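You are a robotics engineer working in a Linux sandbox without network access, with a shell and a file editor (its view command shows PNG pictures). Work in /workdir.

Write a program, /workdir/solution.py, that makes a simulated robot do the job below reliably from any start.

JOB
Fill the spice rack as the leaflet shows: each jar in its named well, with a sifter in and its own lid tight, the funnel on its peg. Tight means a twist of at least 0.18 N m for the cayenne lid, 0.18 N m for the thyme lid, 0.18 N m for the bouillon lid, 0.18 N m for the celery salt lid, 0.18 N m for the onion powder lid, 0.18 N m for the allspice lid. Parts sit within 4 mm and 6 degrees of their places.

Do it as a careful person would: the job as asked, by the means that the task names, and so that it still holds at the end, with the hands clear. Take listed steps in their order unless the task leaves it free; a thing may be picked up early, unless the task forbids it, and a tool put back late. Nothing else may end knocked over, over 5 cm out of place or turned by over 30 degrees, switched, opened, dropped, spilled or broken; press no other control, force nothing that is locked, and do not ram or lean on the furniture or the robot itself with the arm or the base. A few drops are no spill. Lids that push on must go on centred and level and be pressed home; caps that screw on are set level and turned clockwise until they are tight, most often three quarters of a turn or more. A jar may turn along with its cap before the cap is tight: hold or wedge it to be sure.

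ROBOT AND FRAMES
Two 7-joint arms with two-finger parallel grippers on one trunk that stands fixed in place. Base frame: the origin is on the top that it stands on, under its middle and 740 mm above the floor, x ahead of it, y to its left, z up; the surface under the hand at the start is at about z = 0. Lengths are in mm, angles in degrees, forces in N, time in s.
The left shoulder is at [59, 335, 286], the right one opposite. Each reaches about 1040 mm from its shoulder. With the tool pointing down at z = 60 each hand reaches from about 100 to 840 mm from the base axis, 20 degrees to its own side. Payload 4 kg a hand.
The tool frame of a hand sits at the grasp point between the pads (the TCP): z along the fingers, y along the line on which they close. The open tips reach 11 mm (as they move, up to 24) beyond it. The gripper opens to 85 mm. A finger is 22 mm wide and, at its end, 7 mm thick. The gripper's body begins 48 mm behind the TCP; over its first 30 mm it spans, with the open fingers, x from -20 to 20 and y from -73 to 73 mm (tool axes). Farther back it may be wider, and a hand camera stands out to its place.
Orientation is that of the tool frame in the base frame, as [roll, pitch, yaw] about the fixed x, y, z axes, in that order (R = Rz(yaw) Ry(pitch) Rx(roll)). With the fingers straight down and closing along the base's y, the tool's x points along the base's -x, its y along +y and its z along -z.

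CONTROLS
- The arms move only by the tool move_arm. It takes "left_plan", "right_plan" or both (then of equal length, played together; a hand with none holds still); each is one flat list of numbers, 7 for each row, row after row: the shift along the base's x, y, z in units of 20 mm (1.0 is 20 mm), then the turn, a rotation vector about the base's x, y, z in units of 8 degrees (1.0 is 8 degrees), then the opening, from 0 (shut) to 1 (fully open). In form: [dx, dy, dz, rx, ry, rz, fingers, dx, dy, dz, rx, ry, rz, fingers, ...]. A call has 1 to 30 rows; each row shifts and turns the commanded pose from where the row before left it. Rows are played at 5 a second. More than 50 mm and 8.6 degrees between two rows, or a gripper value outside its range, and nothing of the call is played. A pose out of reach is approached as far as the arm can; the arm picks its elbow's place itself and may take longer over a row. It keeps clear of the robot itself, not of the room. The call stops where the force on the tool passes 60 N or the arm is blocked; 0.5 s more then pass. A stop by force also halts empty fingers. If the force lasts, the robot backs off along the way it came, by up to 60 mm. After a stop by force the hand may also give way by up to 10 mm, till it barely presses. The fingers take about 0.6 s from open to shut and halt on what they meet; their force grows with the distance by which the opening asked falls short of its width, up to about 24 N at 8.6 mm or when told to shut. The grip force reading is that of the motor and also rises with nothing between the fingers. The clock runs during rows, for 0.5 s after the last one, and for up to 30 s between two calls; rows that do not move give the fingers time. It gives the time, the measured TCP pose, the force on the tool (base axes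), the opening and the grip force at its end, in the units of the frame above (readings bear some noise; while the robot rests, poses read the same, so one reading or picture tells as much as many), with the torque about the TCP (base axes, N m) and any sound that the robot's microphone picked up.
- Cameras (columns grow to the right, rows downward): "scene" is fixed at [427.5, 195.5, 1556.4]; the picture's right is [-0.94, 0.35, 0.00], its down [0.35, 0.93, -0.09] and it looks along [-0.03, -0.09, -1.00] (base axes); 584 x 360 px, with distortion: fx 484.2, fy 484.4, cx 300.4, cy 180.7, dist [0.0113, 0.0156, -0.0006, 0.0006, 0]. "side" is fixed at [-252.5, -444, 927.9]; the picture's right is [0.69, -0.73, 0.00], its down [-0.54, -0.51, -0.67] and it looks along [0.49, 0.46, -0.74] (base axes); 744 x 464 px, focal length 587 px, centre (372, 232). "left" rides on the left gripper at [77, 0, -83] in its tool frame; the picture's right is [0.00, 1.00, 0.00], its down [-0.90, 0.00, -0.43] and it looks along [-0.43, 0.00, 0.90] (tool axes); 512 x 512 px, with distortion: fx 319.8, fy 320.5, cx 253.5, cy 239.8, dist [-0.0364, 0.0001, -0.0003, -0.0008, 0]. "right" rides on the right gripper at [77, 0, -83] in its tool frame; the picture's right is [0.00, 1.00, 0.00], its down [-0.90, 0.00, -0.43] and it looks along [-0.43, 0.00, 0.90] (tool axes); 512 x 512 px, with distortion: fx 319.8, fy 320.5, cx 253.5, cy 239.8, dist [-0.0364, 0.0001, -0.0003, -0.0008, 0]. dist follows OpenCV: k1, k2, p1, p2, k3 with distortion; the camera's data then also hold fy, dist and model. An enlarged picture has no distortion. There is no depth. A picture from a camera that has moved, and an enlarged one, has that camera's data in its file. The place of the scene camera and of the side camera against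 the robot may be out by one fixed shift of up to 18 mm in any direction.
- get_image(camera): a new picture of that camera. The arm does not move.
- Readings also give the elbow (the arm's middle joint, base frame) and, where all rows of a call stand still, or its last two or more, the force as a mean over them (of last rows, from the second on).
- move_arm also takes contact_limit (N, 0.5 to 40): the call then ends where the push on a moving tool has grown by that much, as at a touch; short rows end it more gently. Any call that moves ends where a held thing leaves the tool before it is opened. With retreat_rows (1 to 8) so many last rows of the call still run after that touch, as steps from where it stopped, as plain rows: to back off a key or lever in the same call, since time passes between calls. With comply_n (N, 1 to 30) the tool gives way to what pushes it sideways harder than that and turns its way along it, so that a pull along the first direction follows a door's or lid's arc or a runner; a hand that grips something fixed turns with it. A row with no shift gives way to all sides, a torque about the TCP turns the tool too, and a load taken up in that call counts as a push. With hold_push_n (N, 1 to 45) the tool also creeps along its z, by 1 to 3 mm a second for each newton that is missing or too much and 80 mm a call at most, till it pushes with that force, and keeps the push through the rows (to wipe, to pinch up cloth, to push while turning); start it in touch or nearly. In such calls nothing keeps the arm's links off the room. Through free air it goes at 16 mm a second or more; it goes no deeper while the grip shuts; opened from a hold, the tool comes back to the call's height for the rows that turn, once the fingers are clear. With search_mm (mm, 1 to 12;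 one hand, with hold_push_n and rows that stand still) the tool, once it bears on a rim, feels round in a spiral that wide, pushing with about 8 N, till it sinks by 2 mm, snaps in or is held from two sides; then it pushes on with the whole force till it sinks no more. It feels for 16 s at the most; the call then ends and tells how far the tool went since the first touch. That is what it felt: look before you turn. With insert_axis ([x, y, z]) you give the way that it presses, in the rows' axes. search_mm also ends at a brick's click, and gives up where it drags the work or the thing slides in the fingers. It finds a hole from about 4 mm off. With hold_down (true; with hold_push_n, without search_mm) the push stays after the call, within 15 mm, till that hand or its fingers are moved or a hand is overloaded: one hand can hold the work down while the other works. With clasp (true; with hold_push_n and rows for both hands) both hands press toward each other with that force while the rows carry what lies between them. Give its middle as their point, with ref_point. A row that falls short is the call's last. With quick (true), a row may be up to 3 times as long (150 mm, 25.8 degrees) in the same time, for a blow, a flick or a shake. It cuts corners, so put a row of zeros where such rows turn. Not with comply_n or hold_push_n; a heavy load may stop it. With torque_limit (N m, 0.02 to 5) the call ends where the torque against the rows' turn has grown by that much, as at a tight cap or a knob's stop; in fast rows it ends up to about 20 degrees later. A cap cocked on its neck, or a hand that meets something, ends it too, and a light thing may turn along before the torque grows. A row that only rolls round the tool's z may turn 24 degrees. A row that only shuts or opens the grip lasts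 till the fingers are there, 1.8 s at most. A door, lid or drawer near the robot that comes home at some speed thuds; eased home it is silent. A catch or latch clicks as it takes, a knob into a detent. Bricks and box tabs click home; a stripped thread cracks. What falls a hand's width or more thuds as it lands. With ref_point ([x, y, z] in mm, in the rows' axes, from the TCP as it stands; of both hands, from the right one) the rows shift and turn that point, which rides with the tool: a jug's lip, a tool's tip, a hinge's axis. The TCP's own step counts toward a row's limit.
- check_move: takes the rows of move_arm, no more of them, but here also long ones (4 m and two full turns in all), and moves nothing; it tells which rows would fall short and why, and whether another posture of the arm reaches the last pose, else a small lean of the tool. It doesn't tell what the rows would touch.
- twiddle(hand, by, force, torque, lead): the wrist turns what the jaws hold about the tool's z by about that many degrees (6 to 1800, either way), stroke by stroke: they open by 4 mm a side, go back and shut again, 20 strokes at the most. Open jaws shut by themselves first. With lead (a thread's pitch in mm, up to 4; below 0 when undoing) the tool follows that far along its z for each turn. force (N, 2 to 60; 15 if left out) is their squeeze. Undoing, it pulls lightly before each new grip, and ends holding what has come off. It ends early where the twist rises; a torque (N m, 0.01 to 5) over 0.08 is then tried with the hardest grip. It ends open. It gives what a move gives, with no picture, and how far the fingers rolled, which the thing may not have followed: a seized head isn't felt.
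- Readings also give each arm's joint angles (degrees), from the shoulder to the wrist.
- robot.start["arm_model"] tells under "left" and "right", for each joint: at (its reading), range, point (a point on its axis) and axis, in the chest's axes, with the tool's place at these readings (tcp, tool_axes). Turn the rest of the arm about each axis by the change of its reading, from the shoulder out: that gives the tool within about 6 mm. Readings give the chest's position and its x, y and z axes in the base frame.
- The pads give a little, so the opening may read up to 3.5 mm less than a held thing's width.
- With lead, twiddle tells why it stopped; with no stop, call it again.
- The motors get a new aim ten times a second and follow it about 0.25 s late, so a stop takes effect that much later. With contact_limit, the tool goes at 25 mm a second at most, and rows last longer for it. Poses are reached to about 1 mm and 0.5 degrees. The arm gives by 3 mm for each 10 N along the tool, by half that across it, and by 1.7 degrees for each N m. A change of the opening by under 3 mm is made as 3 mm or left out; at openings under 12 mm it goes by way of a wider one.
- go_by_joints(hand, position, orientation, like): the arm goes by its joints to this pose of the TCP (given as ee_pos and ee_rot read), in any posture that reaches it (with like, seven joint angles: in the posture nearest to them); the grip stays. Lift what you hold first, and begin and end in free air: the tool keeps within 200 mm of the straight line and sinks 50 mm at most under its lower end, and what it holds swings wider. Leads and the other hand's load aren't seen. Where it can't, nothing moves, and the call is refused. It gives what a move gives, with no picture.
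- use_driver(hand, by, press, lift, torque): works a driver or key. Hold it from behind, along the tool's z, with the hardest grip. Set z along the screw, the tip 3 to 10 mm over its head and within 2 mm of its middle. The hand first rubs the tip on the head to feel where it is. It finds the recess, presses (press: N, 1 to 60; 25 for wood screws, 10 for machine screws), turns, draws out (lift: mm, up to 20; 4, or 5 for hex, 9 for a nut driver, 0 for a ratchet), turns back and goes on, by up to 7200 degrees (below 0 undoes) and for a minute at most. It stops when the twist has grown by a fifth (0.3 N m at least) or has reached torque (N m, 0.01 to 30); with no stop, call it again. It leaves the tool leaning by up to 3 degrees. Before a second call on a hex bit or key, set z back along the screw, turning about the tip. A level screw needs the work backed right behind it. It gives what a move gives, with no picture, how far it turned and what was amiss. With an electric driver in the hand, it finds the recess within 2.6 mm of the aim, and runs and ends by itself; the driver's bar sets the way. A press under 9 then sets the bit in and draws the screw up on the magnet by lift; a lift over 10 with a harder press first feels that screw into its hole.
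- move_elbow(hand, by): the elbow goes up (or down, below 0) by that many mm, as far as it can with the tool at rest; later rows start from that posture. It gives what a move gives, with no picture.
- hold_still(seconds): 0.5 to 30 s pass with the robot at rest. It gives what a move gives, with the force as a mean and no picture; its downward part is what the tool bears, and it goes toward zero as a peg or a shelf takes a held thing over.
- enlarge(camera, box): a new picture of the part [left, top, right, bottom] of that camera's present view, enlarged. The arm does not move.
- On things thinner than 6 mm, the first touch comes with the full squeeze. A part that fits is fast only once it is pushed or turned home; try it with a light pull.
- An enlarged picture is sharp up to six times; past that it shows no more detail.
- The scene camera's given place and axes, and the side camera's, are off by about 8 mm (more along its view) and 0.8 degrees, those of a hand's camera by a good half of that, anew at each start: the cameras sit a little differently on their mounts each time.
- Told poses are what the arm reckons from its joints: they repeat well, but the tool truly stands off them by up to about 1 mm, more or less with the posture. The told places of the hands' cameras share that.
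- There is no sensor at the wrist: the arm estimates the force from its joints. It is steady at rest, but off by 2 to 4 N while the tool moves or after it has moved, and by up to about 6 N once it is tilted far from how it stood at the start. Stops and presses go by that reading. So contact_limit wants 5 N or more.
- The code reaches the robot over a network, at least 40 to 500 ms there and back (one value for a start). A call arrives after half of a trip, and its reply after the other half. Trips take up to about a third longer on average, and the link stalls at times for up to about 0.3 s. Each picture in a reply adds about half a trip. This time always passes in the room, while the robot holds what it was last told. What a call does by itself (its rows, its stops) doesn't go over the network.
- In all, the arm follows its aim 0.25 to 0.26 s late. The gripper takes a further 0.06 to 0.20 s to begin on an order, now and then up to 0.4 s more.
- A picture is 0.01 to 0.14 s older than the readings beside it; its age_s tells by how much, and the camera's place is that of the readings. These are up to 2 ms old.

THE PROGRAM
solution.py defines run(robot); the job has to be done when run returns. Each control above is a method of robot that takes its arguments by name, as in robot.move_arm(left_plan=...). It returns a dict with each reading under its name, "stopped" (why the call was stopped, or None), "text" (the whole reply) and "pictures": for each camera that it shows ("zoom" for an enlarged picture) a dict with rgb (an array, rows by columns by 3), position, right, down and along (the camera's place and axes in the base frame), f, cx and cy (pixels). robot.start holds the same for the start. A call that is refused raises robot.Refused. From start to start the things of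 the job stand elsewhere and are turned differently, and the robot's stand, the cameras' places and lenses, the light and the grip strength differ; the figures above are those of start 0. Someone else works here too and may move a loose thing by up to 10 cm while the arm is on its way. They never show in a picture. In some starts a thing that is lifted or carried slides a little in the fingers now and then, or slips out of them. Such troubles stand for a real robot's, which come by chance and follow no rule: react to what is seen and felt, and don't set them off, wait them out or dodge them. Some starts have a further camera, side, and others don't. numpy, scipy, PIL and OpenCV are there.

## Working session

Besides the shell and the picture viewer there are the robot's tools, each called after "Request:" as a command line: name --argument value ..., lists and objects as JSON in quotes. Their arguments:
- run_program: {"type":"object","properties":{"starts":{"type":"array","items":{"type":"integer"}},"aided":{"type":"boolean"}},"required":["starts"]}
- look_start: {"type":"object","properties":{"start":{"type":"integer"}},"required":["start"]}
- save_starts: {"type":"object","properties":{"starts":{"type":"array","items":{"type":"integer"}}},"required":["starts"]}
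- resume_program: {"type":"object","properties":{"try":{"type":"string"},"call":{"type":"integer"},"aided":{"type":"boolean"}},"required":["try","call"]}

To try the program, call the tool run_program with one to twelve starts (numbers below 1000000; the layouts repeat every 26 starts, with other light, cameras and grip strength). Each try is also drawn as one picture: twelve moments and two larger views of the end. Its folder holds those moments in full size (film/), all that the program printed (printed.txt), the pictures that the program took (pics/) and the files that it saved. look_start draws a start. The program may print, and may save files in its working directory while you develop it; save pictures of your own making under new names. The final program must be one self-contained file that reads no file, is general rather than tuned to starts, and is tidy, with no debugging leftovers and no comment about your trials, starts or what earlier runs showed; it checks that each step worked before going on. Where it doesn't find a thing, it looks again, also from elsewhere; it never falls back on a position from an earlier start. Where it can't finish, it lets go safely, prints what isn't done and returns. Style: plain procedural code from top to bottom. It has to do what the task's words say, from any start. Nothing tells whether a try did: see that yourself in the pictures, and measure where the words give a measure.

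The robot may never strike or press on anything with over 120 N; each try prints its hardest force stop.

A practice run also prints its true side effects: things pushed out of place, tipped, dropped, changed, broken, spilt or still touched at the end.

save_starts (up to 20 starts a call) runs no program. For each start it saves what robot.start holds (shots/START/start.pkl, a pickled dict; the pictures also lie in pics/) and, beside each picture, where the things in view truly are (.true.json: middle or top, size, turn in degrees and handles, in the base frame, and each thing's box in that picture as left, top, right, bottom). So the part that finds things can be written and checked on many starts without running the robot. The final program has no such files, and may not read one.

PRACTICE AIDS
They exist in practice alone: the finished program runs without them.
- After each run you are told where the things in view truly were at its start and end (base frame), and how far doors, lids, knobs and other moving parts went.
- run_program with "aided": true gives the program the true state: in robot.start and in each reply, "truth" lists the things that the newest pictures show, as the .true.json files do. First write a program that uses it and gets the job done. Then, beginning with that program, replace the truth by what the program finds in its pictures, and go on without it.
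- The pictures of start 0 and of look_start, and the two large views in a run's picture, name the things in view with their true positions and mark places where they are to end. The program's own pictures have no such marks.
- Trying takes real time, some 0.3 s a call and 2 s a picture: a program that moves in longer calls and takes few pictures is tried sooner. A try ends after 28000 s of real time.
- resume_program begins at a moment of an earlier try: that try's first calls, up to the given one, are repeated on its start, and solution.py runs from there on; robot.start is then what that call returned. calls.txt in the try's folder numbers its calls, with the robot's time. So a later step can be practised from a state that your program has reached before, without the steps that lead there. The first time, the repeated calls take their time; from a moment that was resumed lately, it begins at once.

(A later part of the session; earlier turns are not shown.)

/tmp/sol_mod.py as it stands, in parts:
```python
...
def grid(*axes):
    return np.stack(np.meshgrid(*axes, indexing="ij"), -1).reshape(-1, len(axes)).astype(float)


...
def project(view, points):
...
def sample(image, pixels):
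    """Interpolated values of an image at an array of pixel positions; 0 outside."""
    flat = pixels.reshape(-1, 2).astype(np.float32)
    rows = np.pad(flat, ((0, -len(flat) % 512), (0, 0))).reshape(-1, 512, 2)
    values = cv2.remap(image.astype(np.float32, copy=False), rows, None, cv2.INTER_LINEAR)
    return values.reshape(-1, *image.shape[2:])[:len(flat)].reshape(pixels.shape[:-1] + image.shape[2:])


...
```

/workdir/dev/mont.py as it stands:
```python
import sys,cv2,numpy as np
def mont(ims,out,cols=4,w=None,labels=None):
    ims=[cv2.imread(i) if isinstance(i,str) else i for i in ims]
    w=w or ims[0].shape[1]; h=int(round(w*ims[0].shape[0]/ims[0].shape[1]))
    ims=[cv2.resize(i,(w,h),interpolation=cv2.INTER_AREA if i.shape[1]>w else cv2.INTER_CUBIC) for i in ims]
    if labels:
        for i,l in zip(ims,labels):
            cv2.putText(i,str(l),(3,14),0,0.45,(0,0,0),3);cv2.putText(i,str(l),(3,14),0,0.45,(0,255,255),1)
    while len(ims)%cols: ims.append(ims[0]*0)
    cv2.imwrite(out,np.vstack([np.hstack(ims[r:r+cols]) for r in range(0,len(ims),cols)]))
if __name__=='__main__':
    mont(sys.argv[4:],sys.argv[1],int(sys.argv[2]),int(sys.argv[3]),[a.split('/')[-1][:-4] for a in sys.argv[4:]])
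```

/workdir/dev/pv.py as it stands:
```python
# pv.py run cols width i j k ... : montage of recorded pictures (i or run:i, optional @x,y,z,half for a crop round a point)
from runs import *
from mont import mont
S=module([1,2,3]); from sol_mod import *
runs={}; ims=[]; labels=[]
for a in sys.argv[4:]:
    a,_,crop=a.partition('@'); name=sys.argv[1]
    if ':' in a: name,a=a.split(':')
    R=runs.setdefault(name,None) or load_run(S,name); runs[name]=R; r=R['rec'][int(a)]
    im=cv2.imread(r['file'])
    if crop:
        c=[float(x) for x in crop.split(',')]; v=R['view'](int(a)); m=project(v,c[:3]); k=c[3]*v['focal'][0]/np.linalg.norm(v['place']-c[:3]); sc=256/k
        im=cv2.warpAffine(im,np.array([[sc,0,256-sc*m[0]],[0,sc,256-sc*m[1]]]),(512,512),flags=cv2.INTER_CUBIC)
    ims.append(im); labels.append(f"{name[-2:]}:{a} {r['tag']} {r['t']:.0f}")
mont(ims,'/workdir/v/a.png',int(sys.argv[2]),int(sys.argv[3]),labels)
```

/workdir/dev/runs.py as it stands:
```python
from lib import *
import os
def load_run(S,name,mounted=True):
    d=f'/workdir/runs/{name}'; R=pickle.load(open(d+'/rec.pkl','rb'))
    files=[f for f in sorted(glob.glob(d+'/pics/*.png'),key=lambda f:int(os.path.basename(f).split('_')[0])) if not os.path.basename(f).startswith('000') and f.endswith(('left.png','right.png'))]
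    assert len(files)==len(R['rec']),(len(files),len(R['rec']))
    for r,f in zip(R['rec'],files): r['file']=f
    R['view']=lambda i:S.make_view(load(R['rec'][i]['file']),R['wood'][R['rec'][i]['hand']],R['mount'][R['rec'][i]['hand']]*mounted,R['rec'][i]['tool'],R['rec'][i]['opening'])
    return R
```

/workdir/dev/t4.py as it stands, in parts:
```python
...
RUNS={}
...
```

View /workdir/v/b.png

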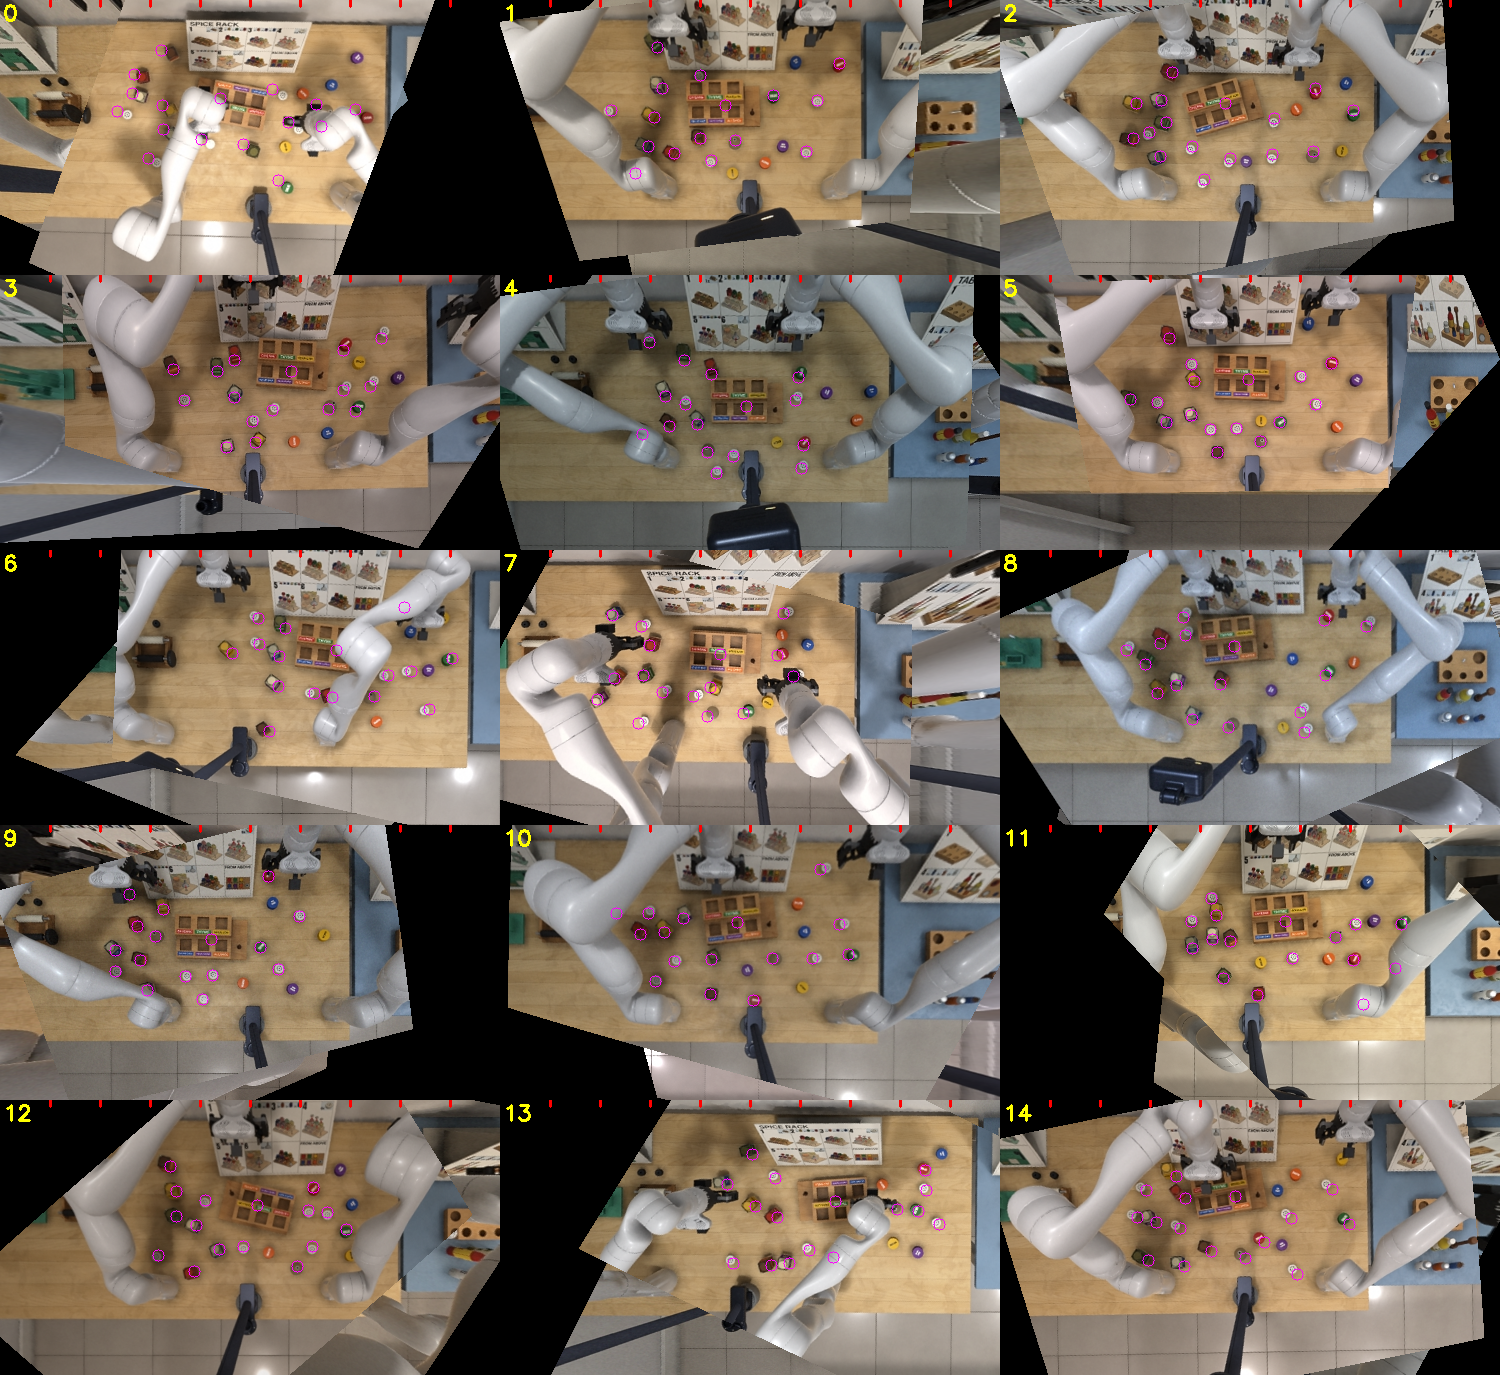

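View /workdir/v/a.png

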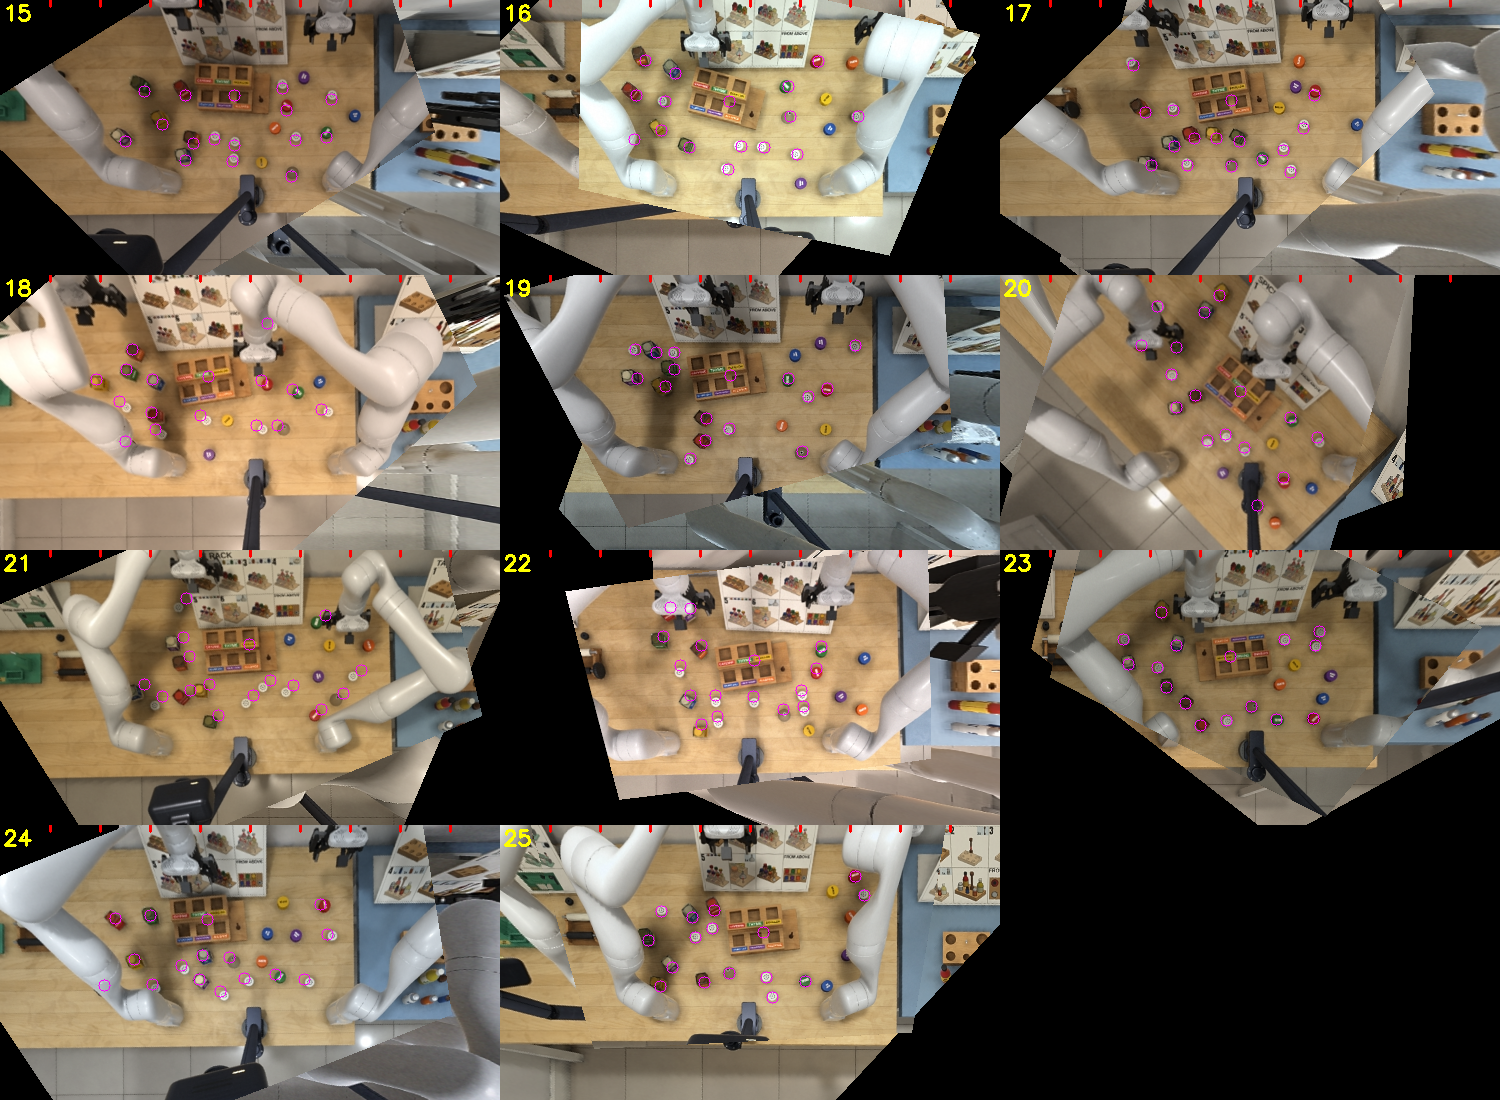

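```bash
cd /workdir/dev; for s in 10 11 16 27; do echo == $s; grep "pic\|SHOWN" ../runs/023_start$s/log.txt | awk '$2=="pic"{printf "%s%s ",$3,substr($5,1,1)} $2=="SHOWN"{print; }' | cut -c1-260; done
```

```text
== 10
0f 1f 2v 3v 4v 5v 6v 7v 8v 9v 10v 11v 12v 13v 14v 15v 16v 17v 18v 19v 20v 21v 22p 23p 24v 25v 26v 27v   186.3 SHOWN sifter None [ 428.1 -331.5   18.1] [-90.   59.7] ([439.0, -307.0, 8.0], 0, -22.0)
28p 29p 30p 31v 32v 33v 34v   251.0 SHOWN lid cayenne [157.6 -32.8  21.9] [-90.  209.8] ([158.0, -33.0, 23.0], 90, 120.0)
35p 36p 37v 38v 39v 40v   293.1 SHOWN lid cayenne [157.3 -62.8  21.9] [90.  59.9] ([156.0, -62.0, 23.0], 90, 150.0)
41p 42p 43v 44v 45v 46v   326.3 SHOWN lid cayenne [157.3 -62.3  21.9] [90.  59.8] ([160.0, -64.0, 23.0], 90, 150.0)
47p 48p 49v 50v 51v 52v   370.2 SHOWN lid cayenne [ 248.2 -182.7   10.5] [  0.  119.9] ([249.0, -183.0, 11.0], 0, -115.0)
53p 54p 55v 56v 57v 58v 59v 60v 61v 62v 63v 64v   444.5 SHOWN jar thyme [306.1 151.1 190.8] [ -5.6 -65.3] ([118.0, 85.0, 22.0], 90, 78.0)
65p 66v 67v 68v 69v 70v 71v 72v 73v 74v 75v 76p 77p 78v 79v 80v 81v   548.5 SHOWN jar cayenne [160.  -75.9 180.9] [-24.9 -76. ] ([265.0, -53.0, 22.0], 90, 119.0)
82p 83v 84v 85v 86v 87v 88v 89v 90v 91v 92v 
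== 11
0f 1f 2v 3v 4v 5v 6v 7v 8v 9v 10v 11v 12v 13v 14v 15v 16v 17v 18v 19v 20v 21v 22p 23p 24v 25v 26v 27v   188.2 SHOWN sifter None [ 173.6 -125.3   18.1] [-90.  120.1] ([176.0, -125.0, 18.0], 90, 30.0)
28p 29p 30v 31v 32v 33v   236.9 SHOWN sifter None [ 172.6 -126.8   18.1] [ 90.  -60.2] ([172.0, -126.0, 18.0], 90, 30.0)
34p 35p 36v 37v 38v 39v   275.7 SHOWN sifter None [ 173.1 -126.    18.1] [ 90.  -60.4] ([162.0, -106.0, 8.0], 0, 39.0)
40p 41p 42p 43v 44v 45v 46v   329.8 SHOWN lid cayenne [ 323.  -545.9   21.9] [-90.   60.3] ([321.0, -545.0, 23.0], 90, -30.0)
47p 48p 49v 50v 51v 52v   376.5 SHOWN lid cayenne [ 323.6 -546.6   10.5] [180.   59.9] None
53p 54p 55v 56v 57v 58v   418.1 SHOWN lid cayenne [ 322.5 -545.9   21.9] [90.  60.1] ([324.0, -547.0, 23.0], 90, -30.0)
59p 60p 61v 62v 63v 64v   461.0 SHOWN lid cayenne [ 323.2 -546.2   10.5] [ 0.  60.1] ([323.0, -545.0, 11.0], 0, -62.0)
65p 66p 67v   513.4 SHOWN jar thyme [ 172.9 -216.6   22. ] [-90.  239.8] ([173.0, -216.0, 22.0], 90, 150.0)
68p 69p 70v 71v 72v 73v   568.0 SHOWN jar thyme [201.9  85.3  41. ] [  0.  119.9] ([202.0, 85.0, 41.0], 0, -150.0)
74p 75p 76v 77v 78v 79v   602.4 SHOWN jar cayenne [ 486.5 -368.5  181.3] [-25.   -4.6] ([510.0, -494.0, 22.0], 90, -104.0)
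80p 81p 82v 83v 84v 85v   636.2 SHOWN funnel None [145.9 -21.9 177.4] [-24.7  74.6] ([154.0, 13.0, 16.0], 113, 16.0)
== 16
0f 1f 2v 3v 4v 5v 6v 7v 8v 9v 10v 11v 12v 13v 14v 15v 16v 17v 18v 19v 20v 21v 22p 23p 24v 25v 26v 27v   189.8 SHOWN sifter None [185.7 -74.1  18.1] [-90.  119.9] ([187.0, -73.0, 18.0], 90, 30.0)
28p 29p 30v 31v 32v 33v   238.0 SHOWN sifter None [186.  -75.3  18.1] [ 90.  -60.1] ([170.0, -43.0, 8.0], 0, -6.0)
34p 35p 36p 37v 38v 39v 40v   298.4 SHOWN lid thyme [ 453.7 -151.3   21.9] [-90.   89.9] ([456.0, -152.0, 23.0], 90, 180.0)
41p 42p 43v 44v 45v 46v   351.9 SHOWN lid thyme [ 215.9 -103.9   10.5] [180.   -0.1] None
47p 48p 49v 50v 51v 52v   410.5 SHOWN lid thyme [ 425.2 -194.9   21.9] [ 90.  119.8] ([424.0, -196.0, 23.0], 90, -150.0)
53p 54p 55v 56v 57v 58v   457.9 SHOWN lid thyme [ 453.5 -151.5   10.5] [ 0.  89.8] ([454.0, -152.0, 11.0], 0, 143.0)
59p 60p 61p 62p 63v 64v 65v 66v   501.8 SHOWN jar cayenne [431.8 458.9 181.1] [-24.6  18.7] ([422.0, 570.0, 22.0], 90, 169.0)
67p 68p 69v 70v 71v 72v   537.9 SHOWN funnel None [ 312.  -177.9  178.2] [-25.1 -63.6] ([320.0, -193.0, 16.0], 113, -103.0)
== 27
0f 1f 2v 3v 4v 5v 6v 7v 8v 9v 10v 11v 12v 13v 14v 15v 16v 17v 18v 19v 20v 21v 22p 23p 24v 25v 26v 27v   188.9 SHOWN sifter None [406.  451.5  18.1] [-90.  -29.7] ([439.0, 436.0, 8.0], 0, -143.0)
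28p 29p 30p 31p 32v 33v 34v 35v   258.1 SHOWN jar thyme [555.6 392.1  22. ] [-90. -60.] ([555.0, 393.0, 22.0], 90, -150.0)
36p 37p 38v 39v 40v 41v   305.7 SHOWN jar thyme [555.9 392.5  41. ] [  0.  -89.8] ([555.0, 393.0, 41.0], 0, 0.0)
42p 43p 44v 45v 46v 47v   347.5 SHOWN jar cayenne [ 353.4 -192.6  184.4] [-54.7 -61.2] ([134.0, -240.0, 22.0], 90, 14.0)
48p 49p 50v 51v 52v 53v   381.1 SHOWN funnel None [233.6  18.8 177.6] [-25.1 -61.1] ([248.0, -12.0, 25.0], 0, 38.0)
```

```bash
cd /workdir/dev; a=023_start11; b=023_start16; c=023_start10; d=023_start27
python3 pv.py $a 8 200 24@176,-125,18,55 25@176,-125,18,55 26@176,-125,18,55 27@176,-125,18,55 28@176,-125,18,55 29@176,-125,18,55 $b:28@187,-73,18,55 $b:29@187,-73,18,55 \
43@321,-545,23,55 44@321,-545,23,55 45@321,-545,23,55 46@321,-545,23,55 47@321,-545,23,55 48@321,-545,23,55 $b:41@456,-152,23,55 $b:42@456,-152,23,55 \
49@323,-546,11,55 50@323,-546,11,55 53@323,-546,11,55 54@323,-546,11,55 $b:43@216,-104,11,55 $b:44@216,-104,11,55 $b:47@216,-104,11,55 $b:48@216,-104,11,55 \
67@173,-216,22,75 68@173,-216,22,75 69@173,-216,22,75 76@510,-494,22,75 77@510,-494,22,75 78@510,-494,22,75 $d:36@555,393,22,75 $d:37@555,393,22,75 \
82@154,13,16,60 83@154,13,16,60 84@154,13,16,60 85@154,13,16,60 $b:69@320,-193,16,60 $b:70@320,-193,16,60 $b:71@320,-193,16,60 $b:72@320,-193,16,60 \
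$c:78@265,-53,22,75 $c:79@265,-53,22,75 $c:80@265,-53,22,75 $c:81@265,-53,22,75 $b:63@422,570,22,75 $b:64@422,570,22,75 $b:65@422,570,22,75 $b:66@422,570,22,75
```

```text
Traceback (most recent call last):
  File "/workdir/dev/pv.py", line 9, in <module>
    R=runs.setdefault(name,None) or load_run(S,name); runs[name]=R; r=R['rec'][int(a)]
                                    ~~~~~~~~^^^^^^^^
  File "/workdir/dev/runs.py", line 6, in load_run
    assert len(files)==len(R['rec']),(len(files),len(R['rec']))
           ^^^^^^^^^^^^^^^^^^^^^^^^^
AssertionError: (93, 82)
```

View /workdir/v/a.png

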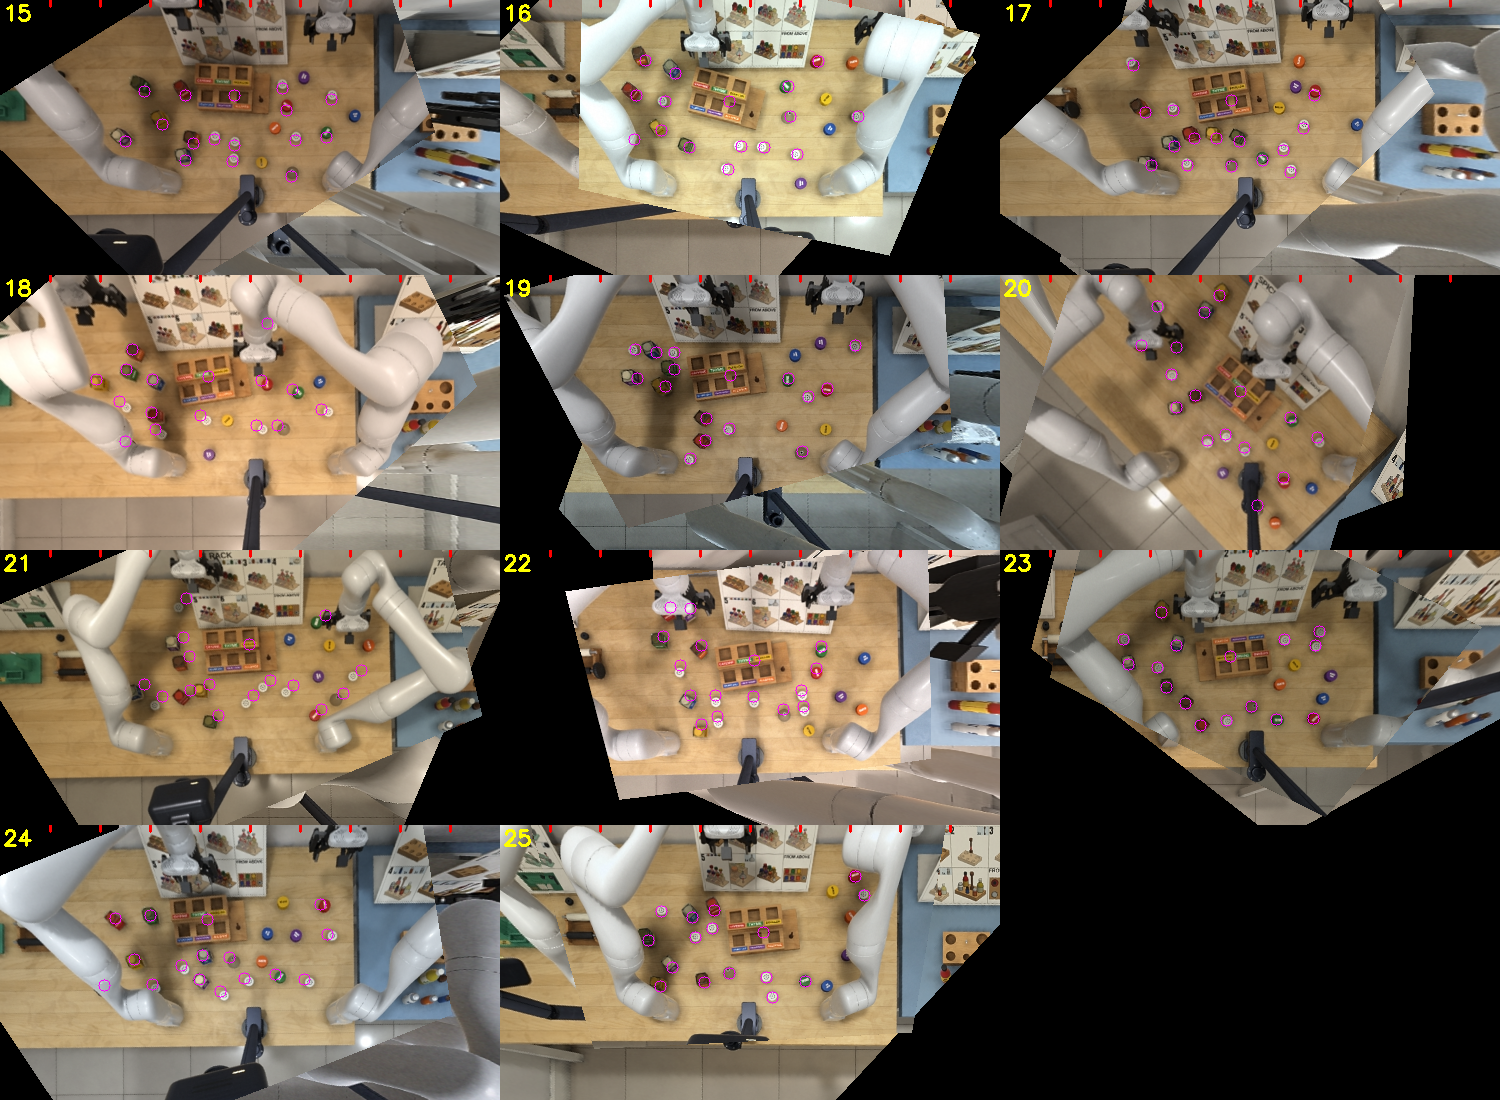

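```bash
cd /workdir/dev; sed -i "s/assert len(files)==len(R\['rec'\])/assert len(files)>=len(R['rec'])/" runs.py; a=023_start11; b=023_start16; c=023_start10; d=023_start27
python3 pv.py $a 8 200 24@176,-125,18,55 25@176,-125,18,55 26@176,-125,18,55 27@176,-125,18,55 28@176,-125,18,55 29@176,-125,18,55 $b:28@187,-73,18,55 $b:29@187,-73,18,55 \
43@321,-545,23,55 44@321,-545,23,55 45@321,-545,23,55 46@321,-545,23,55 47@321,-545,23,55 48@321,-545,23,55 $b:41@456,-152,23,55 $b:42@456,-152,23,55 \
49@323,-546,11,55 50@323,-546,11,55 53@323,-546,11,55 54@323,-546,11,55 $b:43@216,-104,11,55 $b:44@216,-104,11,55 $b:47@216,-104,11,55 $b:48@216,-104,11,55 \
67@173,-216,22,75 68@173,-216,22,75 69@173,-216,22,75 76@510,-494,22,75 77@510,-494,22,75 78@510,-494,22,75 $d:36@555,393,22,75 $d:37@555,393,22,75 \
82@154,13,16,60 83@154,13,16,60 84@154,13,16,60 85@154,13,16,60 $b:69@320,-193,16,60 $b:70@320,-193,16,60 $b:71@320,-193,16,60 $b:72@320,-193,16,60 \
$c:78@265,-53,22,75 $c:79@265,-53,22,75 $c:80@265,-53,22,75 $c:81@265,-53,22,75 $b:63@422,570,22,75 $b:64@422,570,22,75 $b:65@422,570,22,75 $b:66@422,570,22,75 && echo ok
```

```text
ok
```

View /workdir/v/a.png

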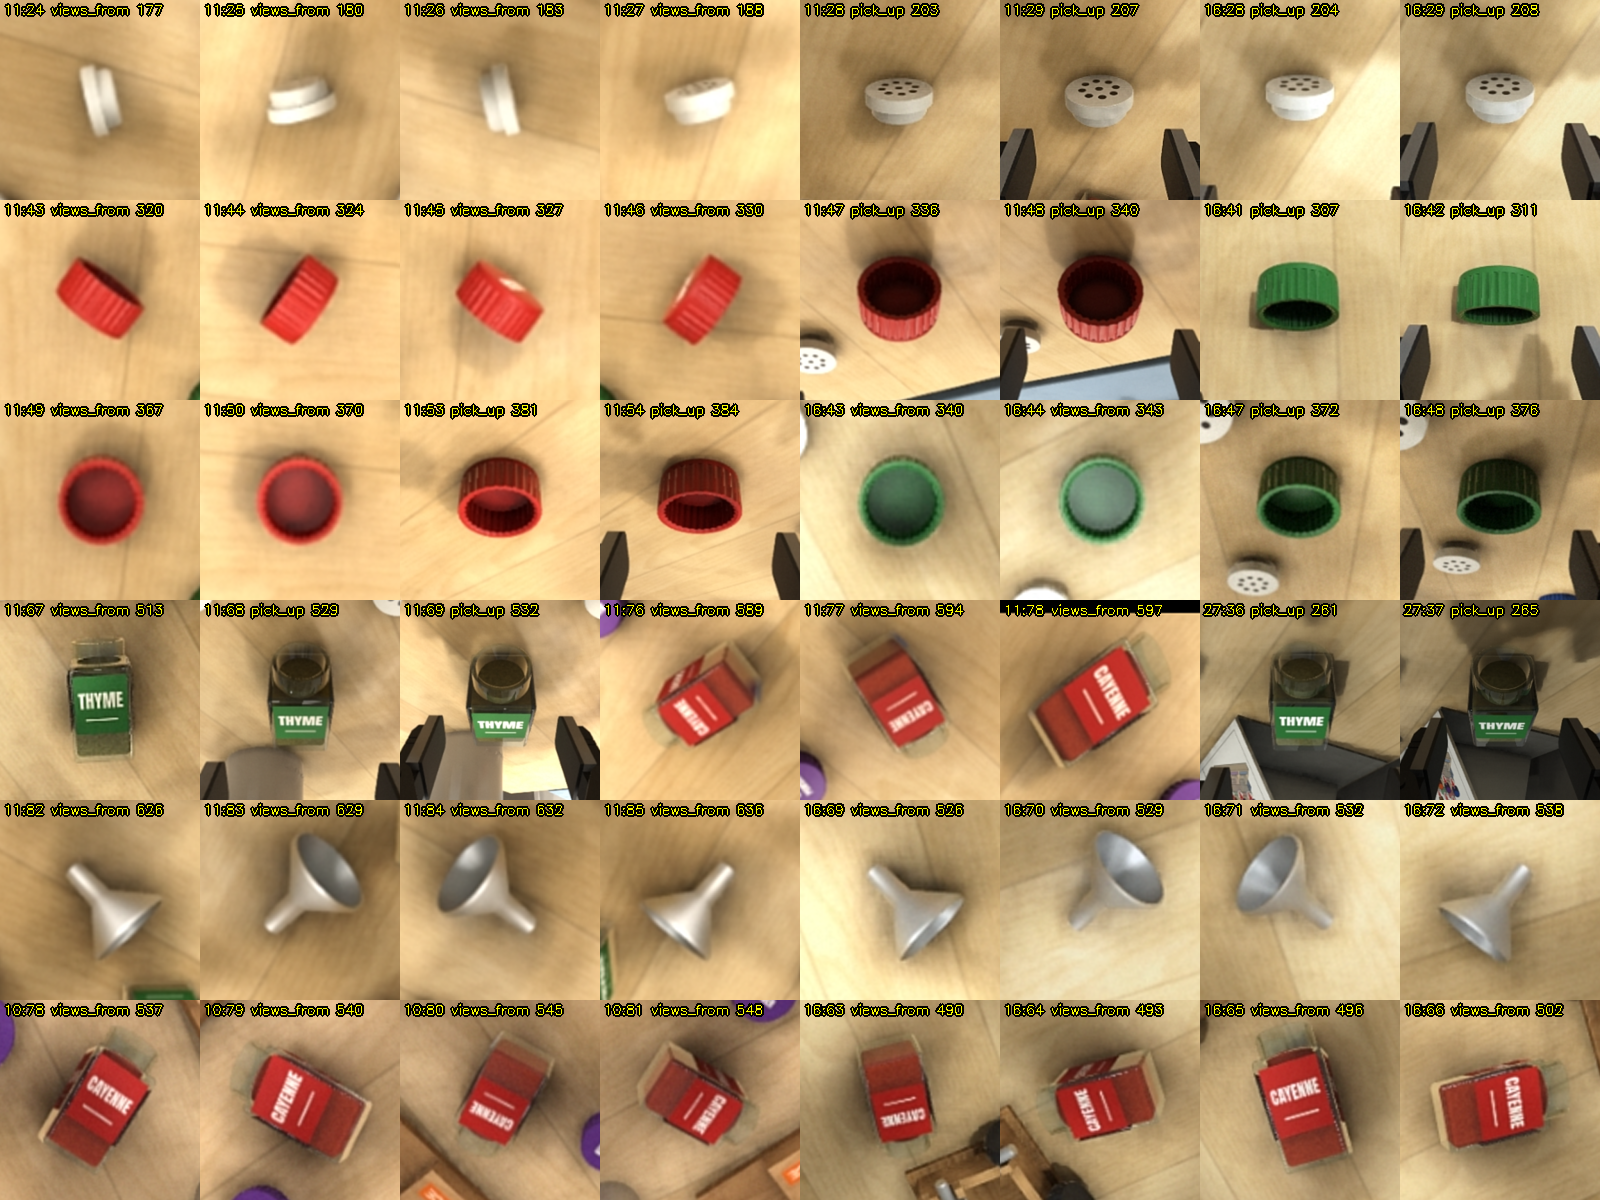

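```bash
cd /workdir/dev; cat > t7.py <<'E'
from t4 import *
def V(run,i):
    R=RUNS[run]=RUNS.get(run) or load_run(S,run); return R['view'](i)
def tint(v,c,r):
    P=np.array(c)+grid(*[np.linspace(-r,r,5)]*2,[0]); l=np.log(sample(v['rgb'],project(v,P))+12)
    B=np.array(c)+grid(*[np.linspace(-60,60,30)]*2,[0]); b=np.log(sample(v['rgb'],project(v,B))+12).mean(1)
    return np.array([np.median(l[:,0]-l[:,1]-.17),np.median(l[:,1]-l[:,2]-.33),np.median(l.mean(1))-np.percentile(b,60)])
if __name__=='__main__':
  a,b='023_start11','023_start16'
  for run,ids,c,r in ((a,range(24,30),(176,-125,18),5),(b,range(24,30),(187,-73,18),5),(a,range(43,49),(321,-545,23),8),(a,range(49,55),(323,-546,11),14),(b,range(37,43),(456,-152,23),8),(b,range(43,49),(216,-104,11),14),(a,range(82,86),(154,13,18),6),(b,range(69,73),(320,-193,18),6)):
    print(run,c,*[tint(V(run,i),c,r) for i in ids])
E
python3 t7.py
```

```text
023_start11 (176, -125, 18) [-0.15 -0.28  0.32] [-0.16 -0.27  0.2 ] [-0.15 -0.27  0.16] [-0.18 -0.3   0.21] [-0.1  -0.2   0.08] [-0.08 -0.18  0.06]
023_start16 (187, -73, 18) [-0.13 -0.3   0.25] [-0.11 -0.24  0.08] [-0.12 -0.27  0.17] [-0.15 -0.32  0.18] [-0.14 -0.26  0.2 ] [-0.09 -0.18  0.05]
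023_start11 (321, -545, 23) [ 0.92 -0.22 -0.6 ] [ 0.9  -0.23 -0.6 ] [ 0.85 -0.21 -0.56] [ 0.85 -0.23 -0.53] [ 0.73 -0.14 -1.9 ] [ 0.64 -0.15 -1.79]
023_start11 (323, -546, 11) [ 0.71 -0.26 -1.04] [ 0.58 -0.29 -0.91] [ 0.51 -0.3  -0.78] [ 0.8  -0.26 -1.07] [ 0.88 -0.24 -1.3 ] [ 0.85 -0.22 -1.49]
023_start16 (456, -152, 23) [-0.68  0.24 -0.65] [-0.71  0.26 -0.77] [-0.66  0.21 -0.71] [-0.65  0.21 -0.63] [-0.56  0.25 -1.1 ] [-0.74  0.24 -0.86]
023_start16 (216, -104, 11) [-0.47 -0.   -0.88] [-0.33 -0.15 -0.46] [-0.43 -0.05 -0.76] [-0.54  0.09 -1.01] [-0.58  0.19 -1.41] [-0.47  0.08 -1.66]
023_start11 (154, 13, 18) [-0.11 -0.25  0.18] [-0.1  -0.22  0.06] [-0.1  -0.23  0.04] [-0.12 -0.25  0.08]
023_start16 (320, -193, 18) [-0.08 -0.19 -0.18] [-0.07 -0.16 -0.26] [-0.07 -0.16 -0.22] [-0.09 -0.19 -0.1 ]
```

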